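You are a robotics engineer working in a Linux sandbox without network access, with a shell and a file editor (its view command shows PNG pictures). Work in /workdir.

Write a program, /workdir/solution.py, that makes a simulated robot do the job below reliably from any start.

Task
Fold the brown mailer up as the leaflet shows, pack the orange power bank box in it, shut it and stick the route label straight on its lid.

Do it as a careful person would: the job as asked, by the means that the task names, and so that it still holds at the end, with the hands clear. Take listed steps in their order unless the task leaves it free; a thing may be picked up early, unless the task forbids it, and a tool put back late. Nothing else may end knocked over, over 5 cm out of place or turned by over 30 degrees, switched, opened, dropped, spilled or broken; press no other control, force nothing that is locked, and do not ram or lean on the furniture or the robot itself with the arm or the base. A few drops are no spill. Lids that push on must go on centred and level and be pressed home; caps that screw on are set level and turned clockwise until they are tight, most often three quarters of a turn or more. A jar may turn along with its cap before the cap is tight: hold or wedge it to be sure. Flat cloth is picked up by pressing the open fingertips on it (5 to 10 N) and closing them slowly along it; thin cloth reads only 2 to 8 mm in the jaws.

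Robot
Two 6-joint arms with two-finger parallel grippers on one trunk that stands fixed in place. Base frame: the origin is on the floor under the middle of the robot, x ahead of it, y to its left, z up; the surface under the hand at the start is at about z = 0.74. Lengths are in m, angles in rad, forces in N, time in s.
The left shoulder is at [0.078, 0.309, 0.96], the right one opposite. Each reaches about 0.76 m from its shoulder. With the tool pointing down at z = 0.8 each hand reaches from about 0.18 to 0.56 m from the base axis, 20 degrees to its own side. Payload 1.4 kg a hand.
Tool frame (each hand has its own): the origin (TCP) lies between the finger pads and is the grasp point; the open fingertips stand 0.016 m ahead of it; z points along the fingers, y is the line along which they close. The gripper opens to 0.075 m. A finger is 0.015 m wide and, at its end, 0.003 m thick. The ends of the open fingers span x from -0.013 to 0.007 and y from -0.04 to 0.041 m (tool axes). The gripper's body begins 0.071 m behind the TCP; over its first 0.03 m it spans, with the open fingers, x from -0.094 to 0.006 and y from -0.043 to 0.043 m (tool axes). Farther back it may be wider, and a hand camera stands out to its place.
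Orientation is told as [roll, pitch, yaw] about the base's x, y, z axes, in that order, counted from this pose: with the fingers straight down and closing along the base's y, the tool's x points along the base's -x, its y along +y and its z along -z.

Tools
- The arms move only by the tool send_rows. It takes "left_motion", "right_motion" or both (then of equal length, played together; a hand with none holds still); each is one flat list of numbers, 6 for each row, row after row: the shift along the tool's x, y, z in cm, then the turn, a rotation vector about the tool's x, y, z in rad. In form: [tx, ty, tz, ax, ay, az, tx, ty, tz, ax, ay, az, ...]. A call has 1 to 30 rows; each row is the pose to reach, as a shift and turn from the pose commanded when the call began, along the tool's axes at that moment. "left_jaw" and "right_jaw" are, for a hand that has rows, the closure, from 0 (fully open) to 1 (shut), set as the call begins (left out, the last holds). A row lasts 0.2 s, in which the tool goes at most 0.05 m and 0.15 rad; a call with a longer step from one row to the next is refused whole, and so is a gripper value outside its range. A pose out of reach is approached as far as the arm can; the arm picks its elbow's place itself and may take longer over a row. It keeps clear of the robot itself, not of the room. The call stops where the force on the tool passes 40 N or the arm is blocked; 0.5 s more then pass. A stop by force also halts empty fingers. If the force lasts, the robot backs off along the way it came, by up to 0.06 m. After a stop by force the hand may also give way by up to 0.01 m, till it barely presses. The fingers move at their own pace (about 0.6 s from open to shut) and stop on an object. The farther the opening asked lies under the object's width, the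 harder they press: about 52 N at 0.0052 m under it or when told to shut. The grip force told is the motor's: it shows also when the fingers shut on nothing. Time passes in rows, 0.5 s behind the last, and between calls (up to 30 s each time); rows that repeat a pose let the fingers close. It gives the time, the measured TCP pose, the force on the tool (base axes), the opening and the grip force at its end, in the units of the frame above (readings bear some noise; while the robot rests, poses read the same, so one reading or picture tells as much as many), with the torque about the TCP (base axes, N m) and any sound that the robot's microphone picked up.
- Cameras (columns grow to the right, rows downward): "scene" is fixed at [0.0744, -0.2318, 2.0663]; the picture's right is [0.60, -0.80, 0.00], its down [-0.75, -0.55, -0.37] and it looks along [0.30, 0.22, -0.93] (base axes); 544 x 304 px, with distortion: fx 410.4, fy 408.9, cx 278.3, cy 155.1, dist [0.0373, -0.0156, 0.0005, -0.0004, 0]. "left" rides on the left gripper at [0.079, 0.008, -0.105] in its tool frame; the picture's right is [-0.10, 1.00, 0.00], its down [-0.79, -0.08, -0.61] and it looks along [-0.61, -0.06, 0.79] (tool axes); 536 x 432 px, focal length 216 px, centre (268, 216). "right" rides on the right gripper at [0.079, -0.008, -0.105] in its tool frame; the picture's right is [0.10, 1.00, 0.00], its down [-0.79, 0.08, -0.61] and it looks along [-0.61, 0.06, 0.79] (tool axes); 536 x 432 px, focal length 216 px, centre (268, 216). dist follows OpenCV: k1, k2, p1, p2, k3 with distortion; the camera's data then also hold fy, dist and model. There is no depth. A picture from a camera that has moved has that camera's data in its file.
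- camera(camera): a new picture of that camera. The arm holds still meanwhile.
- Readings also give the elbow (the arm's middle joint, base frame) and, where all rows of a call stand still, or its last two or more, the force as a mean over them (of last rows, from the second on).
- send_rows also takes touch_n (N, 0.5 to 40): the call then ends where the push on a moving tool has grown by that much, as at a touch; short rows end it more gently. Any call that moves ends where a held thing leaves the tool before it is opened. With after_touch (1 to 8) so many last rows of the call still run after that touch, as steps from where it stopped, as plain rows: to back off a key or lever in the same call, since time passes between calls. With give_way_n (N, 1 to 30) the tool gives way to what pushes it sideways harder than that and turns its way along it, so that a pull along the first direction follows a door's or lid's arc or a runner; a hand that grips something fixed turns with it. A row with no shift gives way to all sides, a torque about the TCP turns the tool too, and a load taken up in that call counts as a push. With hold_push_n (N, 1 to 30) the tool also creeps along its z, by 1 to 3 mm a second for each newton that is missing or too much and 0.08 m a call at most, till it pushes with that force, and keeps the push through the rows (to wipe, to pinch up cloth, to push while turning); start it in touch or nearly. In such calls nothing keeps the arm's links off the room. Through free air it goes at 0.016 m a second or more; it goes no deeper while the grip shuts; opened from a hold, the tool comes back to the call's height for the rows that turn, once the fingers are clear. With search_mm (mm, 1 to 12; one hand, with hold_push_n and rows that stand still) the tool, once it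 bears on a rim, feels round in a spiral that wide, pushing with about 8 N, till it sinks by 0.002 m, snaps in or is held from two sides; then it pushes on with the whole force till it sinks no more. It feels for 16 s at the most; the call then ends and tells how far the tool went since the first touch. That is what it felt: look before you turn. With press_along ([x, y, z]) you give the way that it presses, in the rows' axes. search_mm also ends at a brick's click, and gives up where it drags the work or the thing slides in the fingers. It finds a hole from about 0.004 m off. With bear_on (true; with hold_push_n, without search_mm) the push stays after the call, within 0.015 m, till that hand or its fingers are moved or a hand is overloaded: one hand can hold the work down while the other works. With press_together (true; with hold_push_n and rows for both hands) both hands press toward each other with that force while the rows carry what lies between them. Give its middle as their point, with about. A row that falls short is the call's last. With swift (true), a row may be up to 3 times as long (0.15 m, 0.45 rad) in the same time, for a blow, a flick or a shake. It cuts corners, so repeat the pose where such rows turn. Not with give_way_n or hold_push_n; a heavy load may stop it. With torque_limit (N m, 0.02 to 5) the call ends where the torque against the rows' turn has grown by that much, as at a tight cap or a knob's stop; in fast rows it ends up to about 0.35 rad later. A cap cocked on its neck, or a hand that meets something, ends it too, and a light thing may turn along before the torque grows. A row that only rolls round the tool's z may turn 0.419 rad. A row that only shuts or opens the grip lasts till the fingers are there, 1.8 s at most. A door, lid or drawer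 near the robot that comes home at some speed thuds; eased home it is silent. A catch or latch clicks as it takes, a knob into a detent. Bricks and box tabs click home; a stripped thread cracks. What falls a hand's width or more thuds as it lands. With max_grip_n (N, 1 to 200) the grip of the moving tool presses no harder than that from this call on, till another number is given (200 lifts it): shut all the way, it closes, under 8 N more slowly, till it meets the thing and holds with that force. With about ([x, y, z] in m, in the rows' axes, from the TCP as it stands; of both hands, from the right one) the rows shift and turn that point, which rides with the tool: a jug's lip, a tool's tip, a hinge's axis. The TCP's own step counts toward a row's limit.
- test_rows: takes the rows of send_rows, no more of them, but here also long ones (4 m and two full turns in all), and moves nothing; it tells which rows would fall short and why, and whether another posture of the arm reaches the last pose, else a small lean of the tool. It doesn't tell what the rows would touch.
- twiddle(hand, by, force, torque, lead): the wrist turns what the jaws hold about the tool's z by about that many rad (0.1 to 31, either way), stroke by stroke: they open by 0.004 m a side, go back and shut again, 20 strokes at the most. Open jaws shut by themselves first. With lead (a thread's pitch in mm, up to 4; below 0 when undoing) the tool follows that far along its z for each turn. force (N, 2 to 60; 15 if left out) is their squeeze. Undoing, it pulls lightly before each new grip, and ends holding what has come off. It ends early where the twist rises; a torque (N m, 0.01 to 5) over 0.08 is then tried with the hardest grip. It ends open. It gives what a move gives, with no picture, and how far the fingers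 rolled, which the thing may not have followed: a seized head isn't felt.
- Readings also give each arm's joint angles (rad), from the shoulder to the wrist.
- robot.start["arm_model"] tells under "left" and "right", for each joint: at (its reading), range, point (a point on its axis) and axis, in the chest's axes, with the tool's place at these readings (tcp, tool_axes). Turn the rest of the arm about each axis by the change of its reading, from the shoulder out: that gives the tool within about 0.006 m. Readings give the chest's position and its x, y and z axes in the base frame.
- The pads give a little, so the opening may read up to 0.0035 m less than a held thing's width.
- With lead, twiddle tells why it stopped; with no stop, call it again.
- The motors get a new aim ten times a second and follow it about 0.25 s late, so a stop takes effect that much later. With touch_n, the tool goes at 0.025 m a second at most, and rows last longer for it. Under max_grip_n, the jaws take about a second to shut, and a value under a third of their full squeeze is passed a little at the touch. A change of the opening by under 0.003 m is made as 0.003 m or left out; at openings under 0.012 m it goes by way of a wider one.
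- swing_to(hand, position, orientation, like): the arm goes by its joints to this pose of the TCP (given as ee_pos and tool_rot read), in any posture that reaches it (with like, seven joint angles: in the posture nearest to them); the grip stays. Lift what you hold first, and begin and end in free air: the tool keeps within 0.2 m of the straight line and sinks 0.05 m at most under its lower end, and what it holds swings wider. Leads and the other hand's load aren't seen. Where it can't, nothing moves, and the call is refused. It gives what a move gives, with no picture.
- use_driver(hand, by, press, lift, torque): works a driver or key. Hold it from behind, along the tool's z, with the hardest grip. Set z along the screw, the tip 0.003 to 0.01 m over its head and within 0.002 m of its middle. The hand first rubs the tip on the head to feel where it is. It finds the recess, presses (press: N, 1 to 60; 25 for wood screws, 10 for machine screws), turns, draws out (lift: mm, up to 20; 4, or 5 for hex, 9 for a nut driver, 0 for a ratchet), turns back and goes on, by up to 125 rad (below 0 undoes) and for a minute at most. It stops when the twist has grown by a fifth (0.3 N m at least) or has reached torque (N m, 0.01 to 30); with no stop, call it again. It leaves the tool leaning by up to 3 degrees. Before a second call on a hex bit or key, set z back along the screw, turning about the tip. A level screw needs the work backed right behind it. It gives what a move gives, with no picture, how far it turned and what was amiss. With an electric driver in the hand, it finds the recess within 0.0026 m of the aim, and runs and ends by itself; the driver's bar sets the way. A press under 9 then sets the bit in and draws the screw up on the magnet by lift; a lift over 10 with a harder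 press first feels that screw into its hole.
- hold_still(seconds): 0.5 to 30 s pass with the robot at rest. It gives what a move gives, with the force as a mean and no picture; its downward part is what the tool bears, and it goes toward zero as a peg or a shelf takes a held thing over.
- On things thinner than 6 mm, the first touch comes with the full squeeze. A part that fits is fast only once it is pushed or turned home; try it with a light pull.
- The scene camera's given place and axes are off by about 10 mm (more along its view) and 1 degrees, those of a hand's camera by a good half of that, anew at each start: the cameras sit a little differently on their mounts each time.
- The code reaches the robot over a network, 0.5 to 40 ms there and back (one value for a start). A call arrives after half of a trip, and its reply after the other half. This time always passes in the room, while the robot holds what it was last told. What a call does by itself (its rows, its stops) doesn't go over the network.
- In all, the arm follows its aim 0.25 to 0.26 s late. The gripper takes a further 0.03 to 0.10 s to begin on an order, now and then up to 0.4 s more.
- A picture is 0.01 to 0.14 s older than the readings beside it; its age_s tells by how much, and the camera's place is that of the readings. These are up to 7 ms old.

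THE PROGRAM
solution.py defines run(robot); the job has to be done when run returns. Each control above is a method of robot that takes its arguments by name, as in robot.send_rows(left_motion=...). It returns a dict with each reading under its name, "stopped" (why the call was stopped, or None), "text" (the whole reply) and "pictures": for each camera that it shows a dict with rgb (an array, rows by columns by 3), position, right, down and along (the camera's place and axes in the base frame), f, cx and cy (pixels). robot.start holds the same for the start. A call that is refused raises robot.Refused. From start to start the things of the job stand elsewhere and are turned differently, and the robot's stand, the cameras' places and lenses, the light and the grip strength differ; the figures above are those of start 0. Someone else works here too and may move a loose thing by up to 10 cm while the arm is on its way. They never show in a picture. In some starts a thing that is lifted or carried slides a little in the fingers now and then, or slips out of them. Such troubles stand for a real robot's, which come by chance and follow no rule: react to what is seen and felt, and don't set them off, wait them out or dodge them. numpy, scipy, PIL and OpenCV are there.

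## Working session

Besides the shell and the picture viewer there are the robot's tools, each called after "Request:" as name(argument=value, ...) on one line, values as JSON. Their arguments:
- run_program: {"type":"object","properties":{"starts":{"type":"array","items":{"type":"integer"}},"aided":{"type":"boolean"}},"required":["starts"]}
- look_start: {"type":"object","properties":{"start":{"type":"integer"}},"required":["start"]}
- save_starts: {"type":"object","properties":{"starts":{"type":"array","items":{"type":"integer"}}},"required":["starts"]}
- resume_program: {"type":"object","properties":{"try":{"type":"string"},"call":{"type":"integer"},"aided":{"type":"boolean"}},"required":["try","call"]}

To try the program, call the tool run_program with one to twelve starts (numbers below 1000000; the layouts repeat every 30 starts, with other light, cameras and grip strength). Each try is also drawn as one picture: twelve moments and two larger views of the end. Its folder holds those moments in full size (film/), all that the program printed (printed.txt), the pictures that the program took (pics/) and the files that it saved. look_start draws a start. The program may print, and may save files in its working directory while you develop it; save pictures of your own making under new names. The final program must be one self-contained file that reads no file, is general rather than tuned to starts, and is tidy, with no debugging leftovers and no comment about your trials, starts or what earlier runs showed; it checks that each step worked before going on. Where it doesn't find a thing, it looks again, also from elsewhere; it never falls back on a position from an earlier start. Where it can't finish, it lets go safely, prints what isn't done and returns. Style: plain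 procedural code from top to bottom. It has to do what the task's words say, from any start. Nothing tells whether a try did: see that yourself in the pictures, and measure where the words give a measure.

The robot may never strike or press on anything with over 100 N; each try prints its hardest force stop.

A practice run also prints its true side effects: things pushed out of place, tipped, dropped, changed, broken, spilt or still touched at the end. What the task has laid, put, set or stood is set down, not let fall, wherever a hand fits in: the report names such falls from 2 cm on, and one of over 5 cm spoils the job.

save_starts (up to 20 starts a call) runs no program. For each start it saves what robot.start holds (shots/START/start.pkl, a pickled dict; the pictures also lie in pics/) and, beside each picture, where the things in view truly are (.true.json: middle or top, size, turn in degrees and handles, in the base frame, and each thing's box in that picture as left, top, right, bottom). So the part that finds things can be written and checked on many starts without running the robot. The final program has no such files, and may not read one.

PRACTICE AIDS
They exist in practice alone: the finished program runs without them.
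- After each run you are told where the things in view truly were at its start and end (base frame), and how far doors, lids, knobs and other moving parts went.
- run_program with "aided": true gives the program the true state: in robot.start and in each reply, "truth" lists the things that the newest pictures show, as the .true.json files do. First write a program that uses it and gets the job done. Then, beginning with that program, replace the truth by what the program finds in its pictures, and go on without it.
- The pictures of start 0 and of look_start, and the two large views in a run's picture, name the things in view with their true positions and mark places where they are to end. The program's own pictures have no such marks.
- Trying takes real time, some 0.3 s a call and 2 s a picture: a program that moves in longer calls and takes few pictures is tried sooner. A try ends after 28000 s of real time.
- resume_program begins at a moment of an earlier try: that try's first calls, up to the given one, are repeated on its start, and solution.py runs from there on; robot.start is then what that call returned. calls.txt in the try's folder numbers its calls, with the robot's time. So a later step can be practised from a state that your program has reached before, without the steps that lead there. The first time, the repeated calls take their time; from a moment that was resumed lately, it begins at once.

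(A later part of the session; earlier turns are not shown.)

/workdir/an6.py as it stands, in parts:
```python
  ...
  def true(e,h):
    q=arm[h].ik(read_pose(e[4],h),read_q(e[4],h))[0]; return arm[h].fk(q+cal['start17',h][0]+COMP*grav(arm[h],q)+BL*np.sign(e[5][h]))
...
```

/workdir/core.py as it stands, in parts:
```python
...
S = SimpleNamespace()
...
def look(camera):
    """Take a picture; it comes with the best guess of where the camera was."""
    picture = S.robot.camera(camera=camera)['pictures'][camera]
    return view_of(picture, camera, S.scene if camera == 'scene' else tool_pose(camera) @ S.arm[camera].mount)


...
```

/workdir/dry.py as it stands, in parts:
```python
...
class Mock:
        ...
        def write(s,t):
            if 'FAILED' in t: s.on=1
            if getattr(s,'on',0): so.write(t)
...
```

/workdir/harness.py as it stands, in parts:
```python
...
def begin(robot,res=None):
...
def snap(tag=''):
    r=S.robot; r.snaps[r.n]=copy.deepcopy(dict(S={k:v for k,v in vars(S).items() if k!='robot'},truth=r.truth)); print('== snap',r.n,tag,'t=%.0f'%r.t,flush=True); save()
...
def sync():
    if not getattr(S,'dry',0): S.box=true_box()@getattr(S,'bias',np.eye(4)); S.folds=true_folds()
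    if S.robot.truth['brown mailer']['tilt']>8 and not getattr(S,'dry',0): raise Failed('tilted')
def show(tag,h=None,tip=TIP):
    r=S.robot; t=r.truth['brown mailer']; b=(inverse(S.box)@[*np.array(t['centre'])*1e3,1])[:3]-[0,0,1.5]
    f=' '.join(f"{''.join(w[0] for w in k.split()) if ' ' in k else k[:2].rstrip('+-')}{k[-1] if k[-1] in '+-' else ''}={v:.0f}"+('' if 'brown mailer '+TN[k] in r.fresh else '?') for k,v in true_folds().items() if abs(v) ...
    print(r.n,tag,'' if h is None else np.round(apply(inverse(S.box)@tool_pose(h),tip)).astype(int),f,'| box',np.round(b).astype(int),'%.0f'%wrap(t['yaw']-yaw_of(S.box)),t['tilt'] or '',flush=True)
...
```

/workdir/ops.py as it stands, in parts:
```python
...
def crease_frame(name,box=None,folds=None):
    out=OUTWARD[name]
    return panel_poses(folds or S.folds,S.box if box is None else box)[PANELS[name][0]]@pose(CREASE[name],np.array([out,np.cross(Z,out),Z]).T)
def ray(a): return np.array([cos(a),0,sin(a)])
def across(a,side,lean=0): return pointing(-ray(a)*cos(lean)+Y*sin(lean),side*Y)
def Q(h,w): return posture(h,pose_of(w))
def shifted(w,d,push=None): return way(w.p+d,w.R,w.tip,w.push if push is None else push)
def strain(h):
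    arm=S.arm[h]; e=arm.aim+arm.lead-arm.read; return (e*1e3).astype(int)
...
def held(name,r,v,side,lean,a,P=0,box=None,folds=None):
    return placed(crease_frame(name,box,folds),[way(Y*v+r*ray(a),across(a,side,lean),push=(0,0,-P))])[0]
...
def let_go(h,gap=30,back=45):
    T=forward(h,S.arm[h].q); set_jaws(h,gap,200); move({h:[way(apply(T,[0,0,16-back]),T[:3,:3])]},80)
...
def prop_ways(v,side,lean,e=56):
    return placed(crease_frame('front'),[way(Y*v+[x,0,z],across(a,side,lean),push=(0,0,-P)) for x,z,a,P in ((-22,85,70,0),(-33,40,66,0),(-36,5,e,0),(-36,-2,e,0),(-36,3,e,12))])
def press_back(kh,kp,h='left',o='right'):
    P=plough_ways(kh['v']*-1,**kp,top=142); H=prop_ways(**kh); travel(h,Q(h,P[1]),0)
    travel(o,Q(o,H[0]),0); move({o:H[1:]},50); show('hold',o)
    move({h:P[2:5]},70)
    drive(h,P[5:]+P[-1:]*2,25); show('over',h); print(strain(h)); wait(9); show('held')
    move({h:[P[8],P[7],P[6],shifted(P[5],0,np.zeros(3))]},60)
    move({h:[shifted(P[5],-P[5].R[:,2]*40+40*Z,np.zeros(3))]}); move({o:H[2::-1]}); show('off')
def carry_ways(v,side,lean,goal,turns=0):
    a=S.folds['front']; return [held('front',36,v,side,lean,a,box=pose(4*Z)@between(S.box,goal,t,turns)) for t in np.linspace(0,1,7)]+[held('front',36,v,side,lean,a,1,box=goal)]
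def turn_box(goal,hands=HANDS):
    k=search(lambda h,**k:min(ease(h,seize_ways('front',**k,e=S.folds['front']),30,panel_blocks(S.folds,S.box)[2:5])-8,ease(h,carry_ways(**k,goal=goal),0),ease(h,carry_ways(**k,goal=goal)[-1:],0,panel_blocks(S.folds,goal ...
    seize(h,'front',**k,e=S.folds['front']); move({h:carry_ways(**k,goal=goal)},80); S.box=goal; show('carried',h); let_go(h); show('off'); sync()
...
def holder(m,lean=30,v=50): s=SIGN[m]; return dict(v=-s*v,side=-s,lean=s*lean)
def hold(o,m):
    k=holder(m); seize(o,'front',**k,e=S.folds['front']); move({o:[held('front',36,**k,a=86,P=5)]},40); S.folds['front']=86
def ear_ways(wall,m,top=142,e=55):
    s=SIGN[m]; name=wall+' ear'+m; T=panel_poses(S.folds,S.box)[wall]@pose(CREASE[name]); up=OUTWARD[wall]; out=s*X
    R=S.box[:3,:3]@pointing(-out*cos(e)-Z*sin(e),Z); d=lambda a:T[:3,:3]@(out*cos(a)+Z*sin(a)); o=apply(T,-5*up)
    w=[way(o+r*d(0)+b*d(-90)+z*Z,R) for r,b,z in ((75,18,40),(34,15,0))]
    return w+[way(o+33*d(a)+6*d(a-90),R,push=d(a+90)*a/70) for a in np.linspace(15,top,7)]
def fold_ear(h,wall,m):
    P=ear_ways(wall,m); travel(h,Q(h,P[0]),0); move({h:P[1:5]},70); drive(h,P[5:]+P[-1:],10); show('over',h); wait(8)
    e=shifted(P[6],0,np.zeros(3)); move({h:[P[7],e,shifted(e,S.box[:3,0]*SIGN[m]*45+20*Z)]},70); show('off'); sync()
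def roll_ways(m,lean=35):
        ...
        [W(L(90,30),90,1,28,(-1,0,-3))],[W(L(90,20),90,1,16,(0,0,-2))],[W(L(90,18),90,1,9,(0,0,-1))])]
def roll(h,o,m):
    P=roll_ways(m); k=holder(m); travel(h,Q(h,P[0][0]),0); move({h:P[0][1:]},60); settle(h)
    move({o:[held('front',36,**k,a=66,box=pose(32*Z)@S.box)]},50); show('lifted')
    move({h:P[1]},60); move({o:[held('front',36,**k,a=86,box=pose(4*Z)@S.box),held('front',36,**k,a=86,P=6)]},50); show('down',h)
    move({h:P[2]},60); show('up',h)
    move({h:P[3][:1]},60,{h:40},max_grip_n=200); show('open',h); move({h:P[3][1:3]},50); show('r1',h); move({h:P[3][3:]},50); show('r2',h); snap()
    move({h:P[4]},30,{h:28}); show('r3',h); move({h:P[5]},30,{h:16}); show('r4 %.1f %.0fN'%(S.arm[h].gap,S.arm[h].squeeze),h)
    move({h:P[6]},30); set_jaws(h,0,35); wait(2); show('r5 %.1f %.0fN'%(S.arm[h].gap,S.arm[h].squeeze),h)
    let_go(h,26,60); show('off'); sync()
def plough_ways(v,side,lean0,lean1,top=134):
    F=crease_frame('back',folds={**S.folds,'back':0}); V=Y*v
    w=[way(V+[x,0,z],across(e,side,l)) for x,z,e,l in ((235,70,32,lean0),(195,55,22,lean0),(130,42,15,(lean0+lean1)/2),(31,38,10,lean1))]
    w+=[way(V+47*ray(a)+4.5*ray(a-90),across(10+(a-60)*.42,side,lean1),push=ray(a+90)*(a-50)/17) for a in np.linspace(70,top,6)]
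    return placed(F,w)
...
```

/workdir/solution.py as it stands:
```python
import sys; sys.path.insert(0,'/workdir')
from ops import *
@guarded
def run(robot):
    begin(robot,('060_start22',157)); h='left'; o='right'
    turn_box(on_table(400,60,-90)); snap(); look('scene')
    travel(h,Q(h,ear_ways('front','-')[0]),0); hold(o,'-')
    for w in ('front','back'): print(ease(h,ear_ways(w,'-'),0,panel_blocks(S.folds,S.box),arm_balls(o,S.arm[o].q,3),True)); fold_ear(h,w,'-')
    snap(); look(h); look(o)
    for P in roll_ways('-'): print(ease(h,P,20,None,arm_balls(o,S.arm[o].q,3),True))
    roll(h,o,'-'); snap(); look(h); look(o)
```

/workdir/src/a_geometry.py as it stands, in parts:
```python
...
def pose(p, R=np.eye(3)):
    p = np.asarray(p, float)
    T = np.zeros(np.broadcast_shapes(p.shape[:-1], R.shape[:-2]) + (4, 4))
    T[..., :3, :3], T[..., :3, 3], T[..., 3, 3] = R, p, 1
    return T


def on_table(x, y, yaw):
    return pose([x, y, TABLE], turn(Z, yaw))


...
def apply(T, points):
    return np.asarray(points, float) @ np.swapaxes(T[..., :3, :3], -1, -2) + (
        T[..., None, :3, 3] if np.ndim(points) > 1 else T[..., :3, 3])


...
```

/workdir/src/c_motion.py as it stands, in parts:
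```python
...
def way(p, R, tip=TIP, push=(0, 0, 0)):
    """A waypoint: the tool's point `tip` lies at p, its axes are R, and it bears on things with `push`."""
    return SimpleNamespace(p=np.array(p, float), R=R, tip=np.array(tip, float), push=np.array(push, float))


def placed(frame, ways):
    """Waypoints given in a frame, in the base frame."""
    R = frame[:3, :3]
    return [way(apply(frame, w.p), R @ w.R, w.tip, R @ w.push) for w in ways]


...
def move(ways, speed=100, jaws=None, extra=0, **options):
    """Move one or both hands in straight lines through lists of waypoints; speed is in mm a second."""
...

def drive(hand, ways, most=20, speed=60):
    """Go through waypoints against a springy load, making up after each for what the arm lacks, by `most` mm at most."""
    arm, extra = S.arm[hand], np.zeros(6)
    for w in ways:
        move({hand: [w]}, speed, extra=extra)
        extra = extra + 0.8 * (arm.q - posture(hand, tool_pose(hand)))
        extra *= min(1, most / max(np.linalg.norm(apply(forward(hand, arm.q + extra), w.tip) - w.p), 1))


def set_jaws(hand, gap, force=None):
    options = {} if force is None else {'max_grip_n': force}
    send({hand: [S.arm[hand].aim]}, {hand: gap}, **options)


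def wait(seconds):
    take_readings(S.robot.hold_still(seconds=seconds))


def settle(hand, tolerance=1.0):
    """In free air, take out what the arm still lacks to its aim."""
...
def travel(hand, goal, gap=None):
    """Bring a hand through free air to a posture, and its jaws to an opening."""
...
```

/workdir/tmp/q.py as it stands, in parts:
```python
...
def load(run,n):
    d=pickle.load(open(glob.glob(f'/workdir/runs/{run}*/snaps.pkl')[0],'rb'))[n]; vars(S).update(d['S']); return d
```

View /workdir/tmp/a.png

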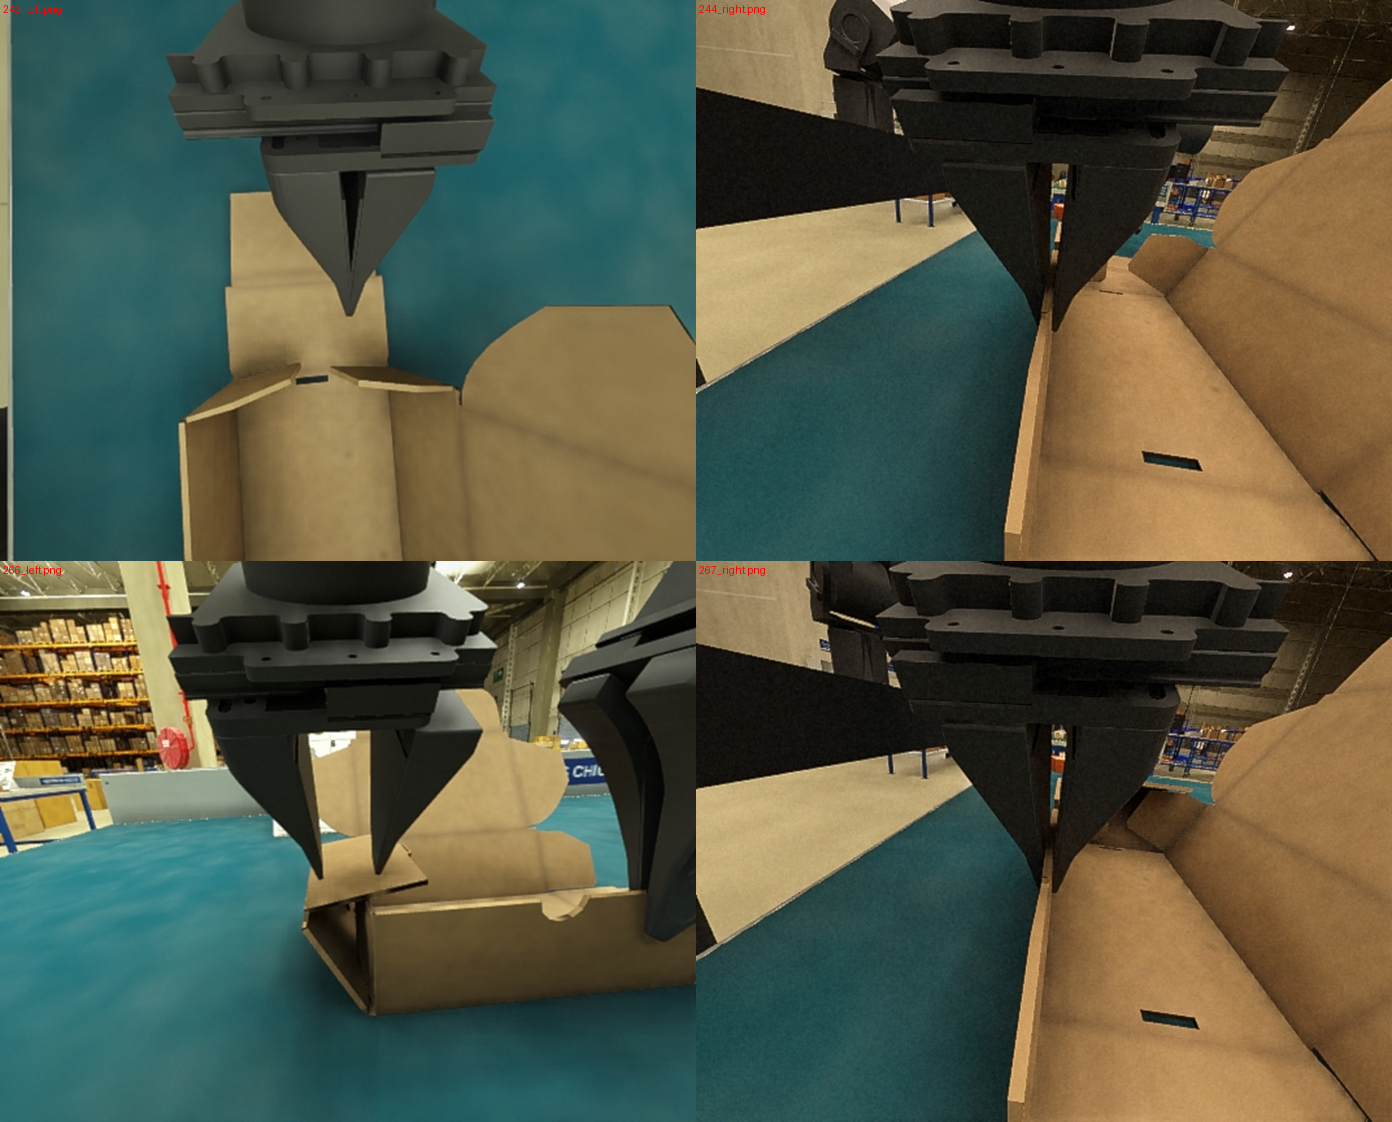

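View /workdir/runs/061_start22/film.png

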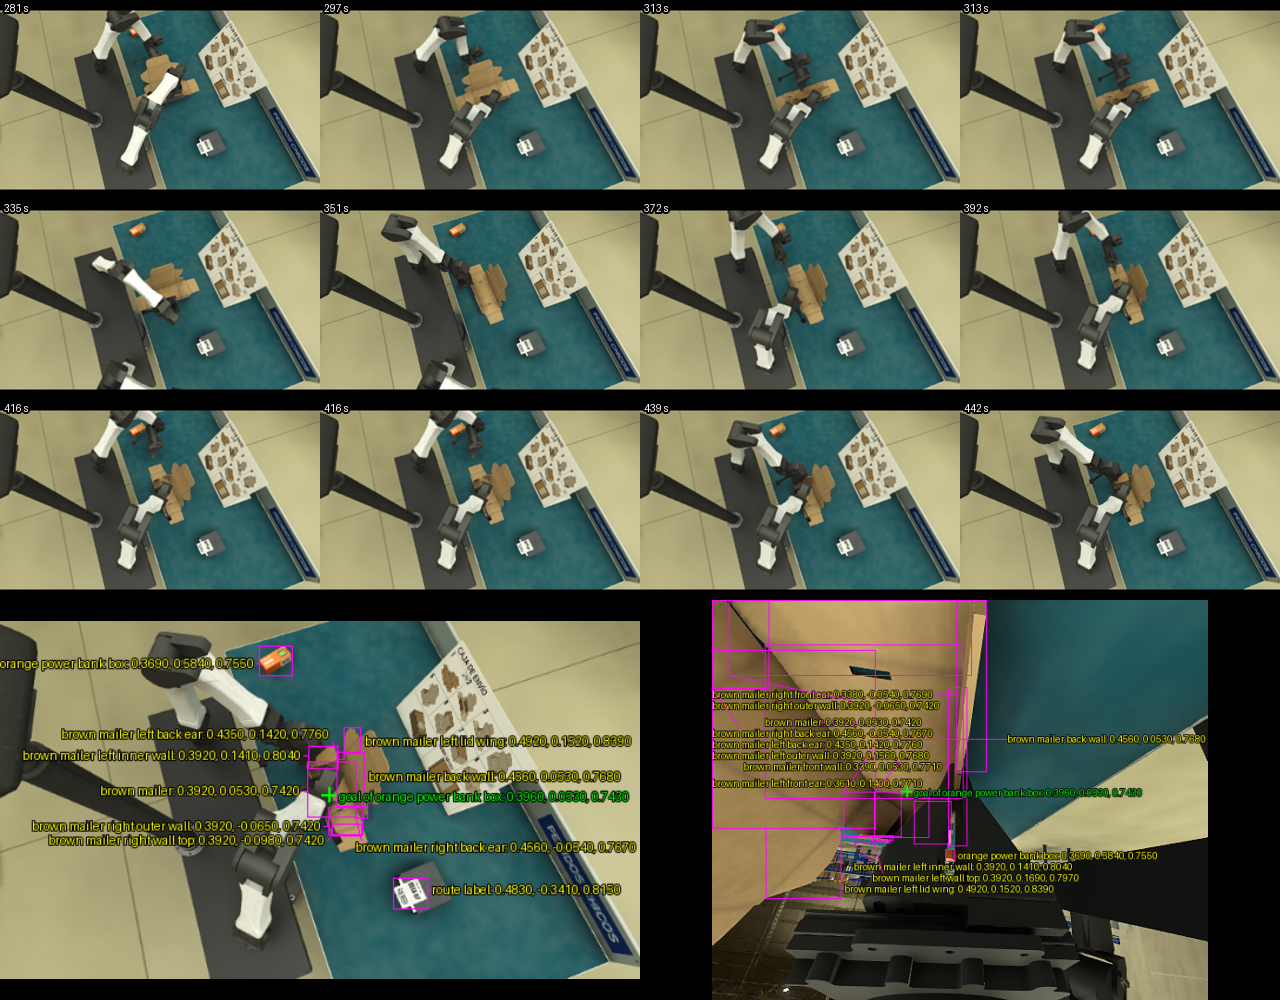

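```bash
cd /workdir; cat runs/060_start22/solution.py; cat runs/060_start22/printed.txt; cat runs/057_start22/solution.py; cat build.py; python - <<'E'
import json
d=json.load(open('shots/22/pics/000_scene.true.json'))
for t in d['things']: print(json.dumps(t)[:330])
print([k for k in d])
E
```

```text
import sys; sys.path.insert(0,'/workdir')
from ops import *
@guarded
def run(robot):
    begin(robot,('057_start22',142)); h='left'; o='right'
    press_back(dict(v=-28,side=-1,lean=15),dict(side=1,lean0=-6,lean1=-10)); sync(); snap()
    if getattr(S,'dry',0): S.folds['back']=80
    turn_box(on_table(400,60,-90)); snap(); look('scene')
    travel(h,Q(h,ear_ways('front','-')[0]),0); hold(o,'-')
    for w in ('front','back'): print(ease(h,ear_ways(w,'-'),0,panel_blocks(S.folds,S.box),arm_balls(o,S.arm[o].q,3),True)); fold_ear(h,w,'-')
    snap(); look(h); look(o)
    for P in roll_ways('-'): print(ease(h,P,20,None,arm_balls(o,S.arm[o].q,3),True))
    roll(h,o,'-'); snap(); look(h); look(o)
145 hold [-28 -15   8] fr=62 ba=44 | box [1 1 0] 0 
153 over [-28  19  33] fr=61 ba=137 li=-16 tu=-2 be+=-5 be-=-5 | box [1 1 0] 0 
[ 37  46  22 -22 -10 -25]
154 held  fr=61 ba=138 li=-16 tu=-2 be+=-6 be-=-6 | box [1 0 0] 0 
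157 off  fr=68 ba=79 li=-3 | box [1 1 0] 0 
== snap 157  t=319
   chose {'h': 'left', 'v': -28, 'side': -1, 'lean': 30} 23
FAILED [('run', 8), ('turn_box', 98), ('seize', 55)] the left hand has no free way
import sys; sys.path.insert(0,'/workdir')
from ops import *
@guarded
def run(robot):
    begin(robot,('054_start22',119)); h='left'; o='right'
    kh=dict(v=0,side=-1,lean=0); P=plough_ways(0,1,-6,-10)
    print(ease(h,P,0,detail=True),ease(o,[straddle_way(**kh)],75,panel_blocks(S.folds,S.box),balls_of(h,P[-1],0),True),ease(o,[held('front',36,**kh,a=27)],0,detail=True))
    kh['v']=-28; P=plough_ways(28,1,-6,-10)
    travel(h,Q(h,P[0]),0)
    seize(o,'front',**kh,e=84); move({o:[held('front',36,**kh,a=a,P=1) for a in (65,46,27)]},40); show('tilted',o)
    move({h:P[1:4]},80); show('under',h)
    move({o:[held('front',36,**kh,a=a,P=1) for a in (45,62)]},40); set_jaws(o,75,200); show('released')
    move({o:[straddle_way(**kh,z=22,P=0,t=-10),straddle_way(**kh,z=-3,P=0),straddle_way(**kh)]},30); show('hold',o); snap()
    for a,b in ((4,6),(6,8),(8,9),(9,10)): move({h:P[a:b]},60); show('p%d'%b,h)
    print(strain(h)); wait(9); show('held'); look('scene')
    move({h:[P[8],P[7],P[6],shifted(P[5],0,np.zeros(3))]},60); show('back',h)
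    move({h:[shifted(P[5],-P[5].R[:,2]*50,np.zeros(3))]}); move({o:[straddle_way(**kh,P=0),straddle_way(**kh,z=85,P=0)]}); wait(2); show('off'); sync(); snap(); look('scene')
import glob,sys
def source(): return ''.join(open(f).read() for f in sorted(glob.glob('/workdir/src/*.py')))
if __name__=='__main__': open(sys.argv[1] if len(sys.argv)>1 else '/workdir/core.py','w').write(source())
{"name": "brown mailer", "centre": [0.358, -0.009, 0.741], "size": [0.176, 0.103, 0.003], "yaw": -56.0, "tilt": 0, "foot_top_z": [0.74, 0.743], "box": [252, 136, 305, 183]}
{"name": "orange power bank box", "centre": [0.404, 0.321, 0.755], "size": [0.11, 0.05, 0.03], "yaw": 10.0, "tilt": 0, "foot_top_z": [0.74, 0.77]}
{"name": "brown mailer inside", "top": [0.361, -0.006, 0.743], "size": [0.132, 0.076], "yaw": -56.0}
{"name": "route label", "centre": [0.483, -0.341, 0.815], "size": [0.06, 0.074, 0.0], "yaw": -88.0, "tilt": 0, "foot_top_z": [0.815, 0.816], "box": [334, 218, 363, 244]}
{"name": "brown mailer left wall top", "centre": [0.274, 0.117, 0.741], "moves": "turns", "axis": [0.83, 0.55, 0.0], "pivot": [0.276, 0.114, 0.741], "now": -0.0, "shut_open": [90.0, 0.0], "box": [239, 127, 256, 146]}
{"name": "brown mailer left outer wall", "centre": [0.293, 0.09, 0.741], "moves": "turns", "axis": [0.83, 0.55, 0.0], "pivot": [0.309, 0.065, 0.741], "now": -0.0, "shut_open": [90.0, 0.0], "box": [239, 127, 268, 156]}
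{"name": "brown mailer left back ear", "centre": [0.365, 0.125, 0.741], "handles": [[0.352, 0.137, 0.741]], "moves": "turns", "axis": [0.83, 0.55, 0.0], "pivot": [0.379, 0.107, 0.741], "now": 0.0, "shut_open": [90.0, 0.0], "box": [260, 122, 277, 136]}
{"name": "brown mailer left inner wall", "centre": [0.257, 0.144, 0.741], "handles": [[0.245, 0.161, 0.741]], "moves": "turns", "axis": [0.83, 0.55, 0.0], "pivot": [0.273, 0.12, 0.741], "now": -0.0, "shut_open": [90.0, 0.0], "box": [228, 120, 254, 146]}
{"name": "brown mailer left front ear", "centre": [0.232, 0.037, 0.741], "handles": [[0.226, 0.053, 0.741]], "moves": "turns", "axis": [0.83, 0.55, 0.0], "pivot": [0.243, 0.017, 0.741], "now": -0.0, "shut_open": [90.0, 0.0], "box": [236, 150, 252, 168]}
{"name": "brown mailer left lid wing", "centre": [0.437, 0.162, 0.741], "handles": [[0.434, 0.185, 0.741]], "moves": "turns", "axis": [0.83, 0.55, 0.0], "pivot": [0.448, 0.143, 0.741], "now": 0.0, "shut_open": [90.0, 0.0], "box": [276, 106, 293, 125]}
{"name": "brown mailer back wall", "centre": [0.426, 0.036, 0.741], "moves": "turns", "axis": [0.55, -0.83, 0.0], "pivot": [0.401, 0.02, 0.741], "now": -0.0, "shut_open": [90.0, 0.0], "box": [269, 125, 313, 161]}
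{"name": "brown mailer front wall", "centre": [0.291, -0.053, 0.741], "moves": "turns", "axis": [-0.55, 0.83, 0.0], "pivot": [0.315, -0.037, 0.741], "now": 0.0, "shut_open": [90.0, 0.0], "box": [243, 157, 289, 195]}
{"name": "brown mailer lid", "centre": [0.492, 0.08, 0.741], "moves": "turns", "axis": [0.55, -0.83, 0.0], "pivot": [0.45, 0.053, 0.741], "now": -0.0, "shut_open": [90.0, 0.0], "box": [279, 107, 326, 148]}
{"name": "brown mailer tuck flap", "centre": [0.555, 0.122, 0.741], "handles": [[0.57, 0.132, 0.741]], "moves": "turns", "axis": [0.55, -0.83, 0.0], "pivot": [0.533, 0.108, 0.741], "now": -0.0, "shut_open": [90.0, 0.0], "box": [295, 100, 330, 128]}
{"name": "brown mailer right back ear", "centre": [0.484, -0.054, 0.741], "handles": [[0.49, -0.07, 0.741]], "moves": "turns", "axis": [-0.83, -0.55, 0.0], "pivot": [0.473, -0.034, 0.741], "now": 0.0, "shut_open": [90.0, 0.0], "box": [305, 150, 321, 167]}
{"name": "brown mailer right outer wall", "centre": [0.423, -0.107, 0.741], "moves": "turns", "axis": [-0.83, -0.55, 0.0], "pivot": [0.407, -0.082, 0.741], "now": -0.0, "shut_open": [90.0, 0.0], "box": [290, 162, 318, 193]}
['time_s', 'things']
```

```bash
cd /workdir; python - <<'E'
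import re
s=open('src/c_motion.py').read()
s=s.replace('''def drive(hand, ways, most=20, speed=60):
    """Go through waypoints against a springy load, making up after each for what the arm lacks, by `most` mm at most."""
    arm, extra = S.arm[hand], np.zeros(6)
''','''def drive(hand, ways, most=20, speed=60, extra=0):
    """Go through waypoints against a springy load, making up after each for what the arm lacks, by `most` mm at most."""
    arm = S.arm[hand]
''').replace('''- w.p), 1))

''','''- w.p), 1))
    return extra

''')
open('src/c_motion.py','w').write(s)
s=open('ops.py').read()
a=s.index('def press_back'); b=s.index('def carry_ways')
s=s[:a]+'''def press_back(kh,kp,h='left',o='right',top=160):
    P=plough_ways(kh['v']*-1,**kp,top=142); H=prop_ways(**kh); travel(h,Q(h,P[1]),0)
    travel(o,Q(o,H[0]),0); move({o:H[1:]},50); show('hold',o)
    move({h:P[2:5]},70)
    x=drive(h,P[5:]+P[-1:],25); show('over',h)
    out=-H[3].R[:,2]; F=crease_frame('front')[:3,0]
    move({o:[shifted(H[2],0),shifted(H[2],out*95),shifted(H[2],out*120+F*85)]}); show('away')
    D=[press_way(kh['v']*-1,kp['side'],kp['lean1'],a) for a in (151,top,top)]
    drive(h,D,25,extra=x); show('deep',h); wait(9); show('held')
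    move({h:[P[9],P[8],P[7],shifted(P[6],0,np.zeros(3)),shifted(P[5],0,np.zeros(3))]},60)
    move({h:[shifted(P[5],-P[5].R[:,2]*40+40*Z,np.zeros(3))]}); show('off')
def press_way(v,side,lean,a):
    return placed(crease_frame('back'),[way(Y*v+47*ray(a)+4.5*ray(a-90),across(10+(a-60)*.42,side,lean),push=ray(a+90)*(a-50)/17)])[0]
'''+s[b:]
s=s.replace("move({o:[held('front',36,**k,a=86,P=5)]},40); S.folds['front']=86","move({o:[held('front',36,**k,a=90,P=4)]},40); S.folds['front']=90")
s=s.replace("def ear_ways(wall,m,top=142,e=55):","def ear_ways(wall,m,top=155,e=58):").replace("o=apply(T,-5*up)","o=apply(T,-14*up)")
a=s.index('def roll(h,o,m)'); b=s.index('def plough_ways')
s=s[:a]+'''def roll_up(h,o,m):
    P=roll_ways(m); k=holder(m); travel(h,Q(h,P[0][0]),0); move({h:P[0][1:]},60); settle(h)
    move({o:[held('front',36,**k,a=72,box=pose(32*Z)@S.box)]},50); show('lifted')
    move({h:P[1]},60); move({o:[held('front',36,**k,a=90,box=pose(4*Z)@S.box),held('front',36,**k,a=90,P=4)]},50); show('down',h); look(h); sync(); P=roll_ways(m)
    move({h:P[2]},60); show('up',h)
    move({h:P[3][:1]},60,{h:40},max_grip_n=200); show('open',h); move({h:P[3][1:3]},50); show('r1',h); move({h:P[3][3:]},50); show('r2',h)
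def roll_in(h,m):
    P=roll_ways(m); G=lambda:'%.1f %.0fN'%(S.arm[h].gap,S.arm[h].squeeze)
    x=drive(h,P[3][3:],12); move({h:P[4]},30,{h:28},x); show('r3',h); x=drive(h,P[4],12,extra=x); move({h:P[5]},30,{h:18},x); show('r4 '+G(),h)
    x=drive(h,P[5]+P[6],12,extra=x); show('r4b',h); set_jaws(h,0,35); wait(2); show('r5 '+G(),h); look(h)
    let_go(h,26,60); show('off'); sync()
'''+s[b:]
open('ops.py','w').write(s)
E
python build.py
cat > solution.py <<'E'
import sys; sys.path.insert(0,'/workdir')
from ops import *
@guarded
def run(robot):
    begin(robot,('057_start22',142)); h='left'; o='right'
    press_back(dict(v=-28,side=-1,lean=15),dict(side=1,lean0=-6,lean1=-10)); sync(); snap(); look('scene'); look(h); look(o)
    if getattr(S,'dry',0): S.folds['back']=92
    turn_box(on_table(400,60,-90)); snap(); look('scene')
    travel(h,Q(h,ear_ways('front','-')[0]),0); hold(o,'-'); sync(); look(h)
    for w in ('front','back'): fold_ear(h,w,'-')
    snap(); look(h); look(o); look('scene')
    roll_up(h,o,'-'); snap(); roll_in(h,'-'); snap(); look(h); look(o); look('scene')
E
V=1 python dry.py 22 057 142 2>&1 | grep '!!\|FAIL\|dry\|chose\|Error'
```

```text
   chose {'h': 'left', 'v': -28, 'side': -1, 'lean': 9} 26
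dry end t=138
```

Request:
run_program(starts=[])

```text
refused: 1 to 12 whole numbers below 1000000
```

Request:
resume_program(try="057_start22", call=142, aided=true)

```text
start 22: the program ran to its end; ended at 348 s after 29 calls; force stops 0; side effects: post box front is still touched; picture: runs/062_start22/film.png
truly, at the start (base frame, m): brown mailer middle [0.358, -0.009, 0.741], turned -56.0 degrees; orange power bank box middle [0.404, 0.321, 0.755], turned 10.0 degrees; brown mailer inside top [0.361, -0.006, 0.743], turned -56.0 degrees; route label middle [0.483, -0.341, 0.815], turned -88.0 degrees; brown mailer left wall top middle [0.274, 0.117, 0.741], turned to -0.0 degrees (shut 90.0, open 0.0); brown mailer left outer wall middle [0.293, 0.09, 0.741], turned to -0.0 degrees (shut 90.0, open 0.0); brown mailer left back ear middle [0.365, 0.125, 0.741], turned to 0.0 degrees (shut 90.0, open 0.0); brown mailer left inner wall middle [0.257, 0.144, 0.741], turned to -0.0 degrees (shut 90.0, open 0.0); brown mailer left front ear middle [0.232, 0.037, 0.741], turned to -0.0 degrees (shut 90.0, open 0.0); brown mailer left lid wing middle [0.437, 0.162, 0.741], turned to 0.0 degrees (shut 90.0, open 0.0); brown mailer back wall middle [0.426, 0.036, 0.741], turned to -0.0 degrees (shut 90.0, open 0.0); brown mailer front wall middle [0.291, -0.053, 0.741], turned to 0.0 degrees (shut 90.0, open 0.0); brown mailer lid middle [0.492, 0.08, 0.741], turned to -0.0 degrees (shut 90.0, open 0.0); brown mailer tuck flap middle [0.555, 0.122, 0.741], turned to -0.0 degrees (shut 90.0, open 0.0); brown mailer right back ear middle [0.484, -0.054, 0.741], turned to 0.0 degrees (shut 90.0, open 0.0); brown mailer right outer wall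 middle [0.423, -0.107, 0.741], turned to -0.0 degrees (shut 90.0, open 0.0)
truly, at the end (base frame, m): brown mailer middle [0.411, -0.019, 0.742], turned 2.0 degrees; orange power bank box middle [0.369, 0.584, 0.755], turned 16.0 degrees; brown mailer inside top [0.411, -0.015, 0.743], turned 2.0 degrees; route label middle [0.483, -0.341, 0.815], turned -88.0 degrees; brown mailer front wall middle [0.413, -0.082, 0.769], turned to 67.1 degrees (shut 90.0, open 0.0); brown mailer left front ear middle [0.306, -0.086, 0.767], turned to -1.2 degrees (shut 90.0, open 0.0); brown mailer left outer wall middle [0.293, -0.024, 0.742], turned to -0.0 degrees (shut 90.0, open 0.0); brown mailer back wall middle [0.408, 0.044, 0.769], turned to 67.2 degrees (shut 90.0, open 0.0); brown mailer right front ear middle [0.521, -0.077, 0.767], turned to -1.2 degrees (shut 90.0, open 0.0); brown mailer left back ear middle [0.301, 0.039, 0.767], turned to -1.1 degrees (shut 90.0, open 0.0); brown mailer left inner wall middle [0.228, -0.026, 0.742], turned to -0.0 degrees (shut 90.0, open 0.0); brown mailer right outer wall middle [0.529, -0.014, 0.742], turned to 0.2 degrees (shut 90.0, open 0.0); brown mailer lid middle [0.407, 0.075, 0.842], turned to -0.1 degrees (shut 90.0, open 0.0); brown mailer left lid wing middle [0.309, 0.071, 0.842], turned to 0.6 degrees (shut 90.0, open 0.0); brown mailer right back ear middle [0.516, 0.048, 0.767], turned to -1.1 degrees (shut 90.0, open 0.0); brown mailer right wall top middle [0.562, -0.013, 0.742], turned to 0.0 degrees (shut 90.0, open 0.0)
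truly, parts that move: brown mailer left wall top turns from 90 (shut) to 0 (open) degrees: -0 at the start, -0 to -0 on the way, 0 at the end; brown mailer left outer wall turns from 90 (shut) to 0 (open) degrees: -0 at the start, -0 to 0.8 on the way, -0 at the end; brown mailer left back ear turns from 90 (shut) to 0 (open) degrees: 0 at the start, -2 to 0.5 on the way, -1.1 at the end; brown mailer left inner wall turns from 90 (shut) to 0 (open) degrees: -0 at the start, -0 to -0 on the way, -0 at the end; brown mailer left front ear turns from 90 (shut) to 0 (open) degrees: -0 at the start, -1.3 to -0 on the way, -1.2 at the end; brown mailer left lid wing turns from 90 (shut) to 0 (open) degrees: 0 at the start, 0 to 0.6 on the way, 0.6 at the end; brown mailer back wall turns from 90 (shut) to 0 (open) degrees: -0 at the start, -0 to 136 on the way, 67.2 at the end; brown mailer front wall turns from 90 (shut) to 0 (open) degrees: 0 at the start, 0 to 83.8 on the way, 67.1 at the end
145 hold [-28 -14   8] fr=62 ba=43 | box [1 1 0] 0 
152 over [-27  21  33] fr=61 ba=136 li=-14 tu=-4 be+=-2 be-=-2 | box [1 1 0] 0 
153 away  fr=68 ba=73 | box [  3 -52   0] 10 
156 deep [-29  13  22] fr=68 ba=71 | box [  7 -62   0] 6 
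157 held  fr=68 ba=70 | box [  9 -65   0] 4 
159 off  fr=68 ba=68 | box [  9 -66   0] 3 
== snap 159  t=321
   chose {'h': 'left', 'v': -28, 'side': 1, 'lean': 20} -101
171 seized gap 2.3 [-30 -61  26] fr=67 ba=67 | box [2 1 0] -1 
FAILED [('run', 8), ('turn_box', 104), ('move', 405)] the left hand cannot reach [366. -64. 779.]
```

```bash
cd /workdir
python - <<'E'
s=open('ops.py').read()
a=s.index("    x=drive(h,P[5:]+P[-1:],25); show('over',h)"); b=s.index('def press_way')
s=s[:a]+'''    x=drive(h,P[5:],25); show('over',h)
    drive(h,[press_way(kh['v']*-1,kp['side'],kp['lean1'],a) for a in (152,top,top)],30,extra=x); show('deep',h); print(strain(h)); wait(10); show('held')
    move({h:[P[9],P[8],P[7],shifted(P[6],0,np.zeros(3)),shifted(P[5],0,np.zeros(3))]},60)
    move({h:[shifted(P[5],-P[5].R[:,2]*40+40*Z,np.zeros(3))]}); show('off'); move({o:[H[2],shifted(H[2],-H[2].R[:,2]*50),H[0]]}); show('out')
'''+s[b:]
s=s.replace("((-22,85,70,0),(-33,40,66,0),(-36,5,e,0),(-36,-2,e,0),(-36,3,e,12))","((-18,85,68,0),(-28,40,64,0),(-31,5,e,0),(-31,-2,e,0),(-31,3,e,12))")
open('ops.py','w').write(s)
E
V=1 python dry.py 22 057 142 2>&1 | grep '!!\|FAIL\|dry\|chose\|Error'
```

```text
   chose {'h': 'left', 'v': -28, 'side': -1, 'lean': 9} 26
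dry end t=138
```

Request:
resume_program(try="057_start22", call=142, aided=true)

```text
start 22: the program ran to its end; ended at 450 s after 92 calls; force stops 0; side effects: post box front is still touched; post box left roll is still touched; post box left inner is still touched; picture: runs/063_start22/film.png
truly, at the start (base frame, m): brown mailer middle [0.358, -0.009, 0.741], turned -56.0 degrees; orange power bank box middle [0.404, 0.321, 0.755], turned 10.0 degrees; brown mailer inside top [0.361, -0.006, 0.743], turned -56.0 degrees; route label middle [0.483, -0.341, 0.815], turned -88.0 degrees; brown mailer left wall top middle [0.274, 0.117, 0.741], turned to -0.0 degrees (shut 90.0, open 0.0); brown mailer left outer wall middle [0.293, 0.09, 0.741], turned to -0.0 degrees (shut 90.0, open 0.0); brown mailer left back ear middle [0.365, 0.125, 0.741], turned to 0.0 degrees (shut 90.0, open 0.0); brown mailer left inner wall middle [0.257, 0.144, 0.741], turned to -0.0 degrees (shut 90.0, open 0.0); brown mailer left front ear middle [0.232, 0.037, 0.741], turned to -0.0 degrees (shut 90.0, open 0.0); brown mailer left lid wing middle [0.437, 0.162, 0.741], turned to 0.0 degrees (shut 90.0, open 0.0); brown mailer back wall middle [0.426, 0.036, 0.741], turned to -0.0 degrees (shut 90.0, open 0.0); brown mailer front wall middle [0.291, -0.053, 0.741], turned to 0.0 degrees (shut 90.0, open 0.0); brown mailer lid middle [0.492, 0.08, 0.741], turned to -0.0 degrees (shut 90.0, open 0.0); brown mailer tuck flap middle [0.555, 0.122, 0.741], turned to -0.0 degrees (shut 90.0, open 0.0); brown mailer right back ear middle [0.484, -0.054, 0.741], turned to 0.0 degrees (shut 90.0, open 0.0); brown mailer right outer wall middle [0.423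, -0.107, 0.741], turned to -0.0 degrees (shut 90.0, open 0.0)
truly, at the end (base frame, m): brown mailer middle [0.401, 0.058, 0.744], turned -88.0 degrees; orange power bank box middle [0.369, 0.584, 0.755], turned 16.0 degrees; brown mailer inside top [0.405, 0.058, 0.745], turned -88.0 degrees; route label middle [0.483, -0.341, 0.815], turned -88.0 degrees; brown mailer left wall top middle [0.397, 0.156, 0.805], turned to 63.8 degrees (shut 90.0, open 0.0); brown mailer left inner wall middle [0.398, 0.125, 0.804], turned to 45.8 degrees (shut 90.0, open 0.0); brown mailer left front ear middle [0.369, 0.142, 0.773], turned to 89.2 degrees (shut 90.0, open 0.0); brown mailer right front ear middle [0.352, -0.052, 0.769], turned to -1.2 degrees (shut 90.0, open 0.0); brown mailer front wall middle [0.349, 0.056, 0.772], turned to 90.4 degrees (shut 90.0, open 0.0); brown mailer left outer wall middle [0.397, 0.153, 0.774], turned to 76.6 degrees (shut 90.0, open 0.0); brown mailer right outer wall middle [0.405, -0.06, 0.742], turned to 1.2 degrees (shut 90.0, open 0.0); brown mailer right wall top middle [0.406, -0.093, 0.742], turned to 0.1 degrees (shut 90.0, open 0.0); brown mailer back wall middle [0.457, 0.059, 0.773], turned to 79.0 degrees (shut 90.0, open 0.0); brown mailer left back ear middle [0.469, 0.161, 0.771], turned to -43.0 degrees (shut 90.0, open 0.0); brown mailer left lid wing middle [0.489, 0.158, 0.845], turned to -1.4 degrees (shut 90.0, open 0.0); brown mailer right back ear middle [0.475, -0.042, 0.767], turned to -41.4 degrees (shut 90.0, open 0.0)
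truly, parts that move: brown mailer left wall top turns from 90 (shut) to 0 (open) degrees: -0 at the start, -0 to 99.8 on the way, 63.8 at the end; brown mailer left outer wall turns from 90 (shut) to 0 (open) degrees: -0 at the start, -0 to 90.6 on the way, 76.6 at the end; brown mailer left back ear turns from 90 (shut) to 0 (open) degrees: 0 at the start, -75.9 to 0.5 on the way, -43 at the end; brown mailer left inner wall turns from 90 (shut) to 0 (open) degrees: -0 at the start, -0 to 76.8 on the way, 45.8 at the end; brown mailer left front ear turns from 90 (shut) to 0 (open) degrees: -0 at the start, -1.3 to 155.4 on the way, 89.2 at the end; brown mailer left lid wing turns from 90 (shut) to 0 (open) degrees: 0 at the start, -2.1 to 0.6 on the way, -1.4 at the end; brown mailer back wall turns from 90 (shut) to 0 (open) degrees: -0 at the start, -0 to 160.3 on the way, 79 at the end; brown mailer front wall turns from 90 (shut) to 0 (open) degrees: 0 at the start, 0 to 90.4 on the way, 90.4 at the end
145 hold [-29 -19   8] fr=58 ba=43 | box [1 1 0] 0 
151 over [-28  22  35] fr=58 ba=134 li=-8 | box [1 0 0] 0 
154 deep [-28  12  26] fr=58 ba=149 li=-32 be+=-34 be-=-34 | box [1 0 0] 0 
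[ 67  88  38 -84  89 -31]
155 held  fr=58 ba=160 li=-48 be+=-76 be-=-76 | box [1 0 0] 0 
157 off  fr=57 ba=93 li=-24 be+=-43? be-=-43 | box [1 0 0] 0 
158 out  fr=68 ba=93 li=-24 be+=-43 be-=-43 | box [ 1 -1  0] 0 
== snap 158  t=321
   chose {'h': 'left', 'v': -28, 'side': -1, 'lean': 31} 23
170 seized gap 2.7 [-29 -64  32] fr=67 ba=93 li=-24 be+=-43 be-=-43 | box [1 1 0] -1 
171 carried [-35 -66  33] fr=68 ba=92 li=-24 be+=-43 be-=-43 | box [-7  0  0] 2 
173 off  fr=68 ba=92 li=-24 be+=-43? be-=-43 | box [-7 -1  0] 2 
== snap 173  t=355
183 seized gap 2.9 [ 49 -64  33] fr=68 ba=92 li=-24? be+=-43 be-=-43? | box [0 1 0] 0 
192 over [-59 -35  16] fr=89 ba=91 li=-24? be+=-43 fe-=155 be-=-43 | box [1 0 0] 0 
194 off  fr=90 ba=91 li=-24? be+=-43 fe-=92 be-=-43 | box [1 0 0] 0 
201 over [-58  38  20] fr=90 ba=80 li=-24 be+=-43? fe-=92 be-=-43 | box [0 0 0] 0 
203 off  fr=90 ba=81 li=-24? be+=-43 fe-=92 be-=-43 | box [0 0 0] 0 
== snap 203  t=416
212 lifted  fr=62 ba=81 li=-24? be+=-43 fe-=92 be-=-42 | box [ 7 -9 16] 0 11
214 down [-192   -5    1] fr=90 ba=81 li=-24? be+=-43 fe-=92 be-=-37 ou-=5 to-=3 in-=2 | box [10 -1  0] 0 
216 up [-123   -6   89] fr=89 ba=81 li=-24? be+=-43 fe-=92 be-=-37 ou-=66 to-=6 in-=5 | box [0 0 0] 0 
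217 open [-106   -7   59] fr=90 ba=81 li=-24? be+=-43 fe-=92 be-=-45 ou-=86 to-=6 in-=5 | box [0 0 0] 0 
218 r1 [-72  -1  61] fr=90 ba=78 li=-25 be+=-43? fe-=97 be-=-48 ou-=91 to-=73 in-=11 | box [0 1 0] -1 1
219 r2 [-68   4  45] fr=90 ba=77 li=-25 be+=-43? fe-=97 be-=-47 ou-=91 to-=100 in-=22 | box [1 1 0] -1 1
== snap 219  t=436
222 r3 [-74   0  30] fr=90 ba=78 li=-25? be+=-43 fe-=94 be-=-48 ou-=90 to-=100 in-=52 | box [1 1 0] -1 1
224 r4 20.3 13N [-78   1  30] fr=90 ba=78 li=-25? be+=-43 fe-=92 be-=-47 ou-=90 to-=90 in-=72 | box [2 2 0] -1 1
226 r4b [-78   4  28] fr=90 ba=78 li=-25? be+=-43 fe-=91 be-=-45 ou-=89 to-=94 in-=68 | box [2 2 0] -1 1
228 r5 18.7 26N [-78   4  28] fr=90 ba=78 li=-25? be+=-43 fe-=91 be-=-43 ou-=89 to-=88 in-=77 | box [3 3 0] -2 1
231 off  fr=90 ba=79 li=-25? be+=-41 fe-=89 be-=-43 ou-=78 to-=63 in-=46 | box [-2  0  2] 0 1
== snap 231  t=450
```

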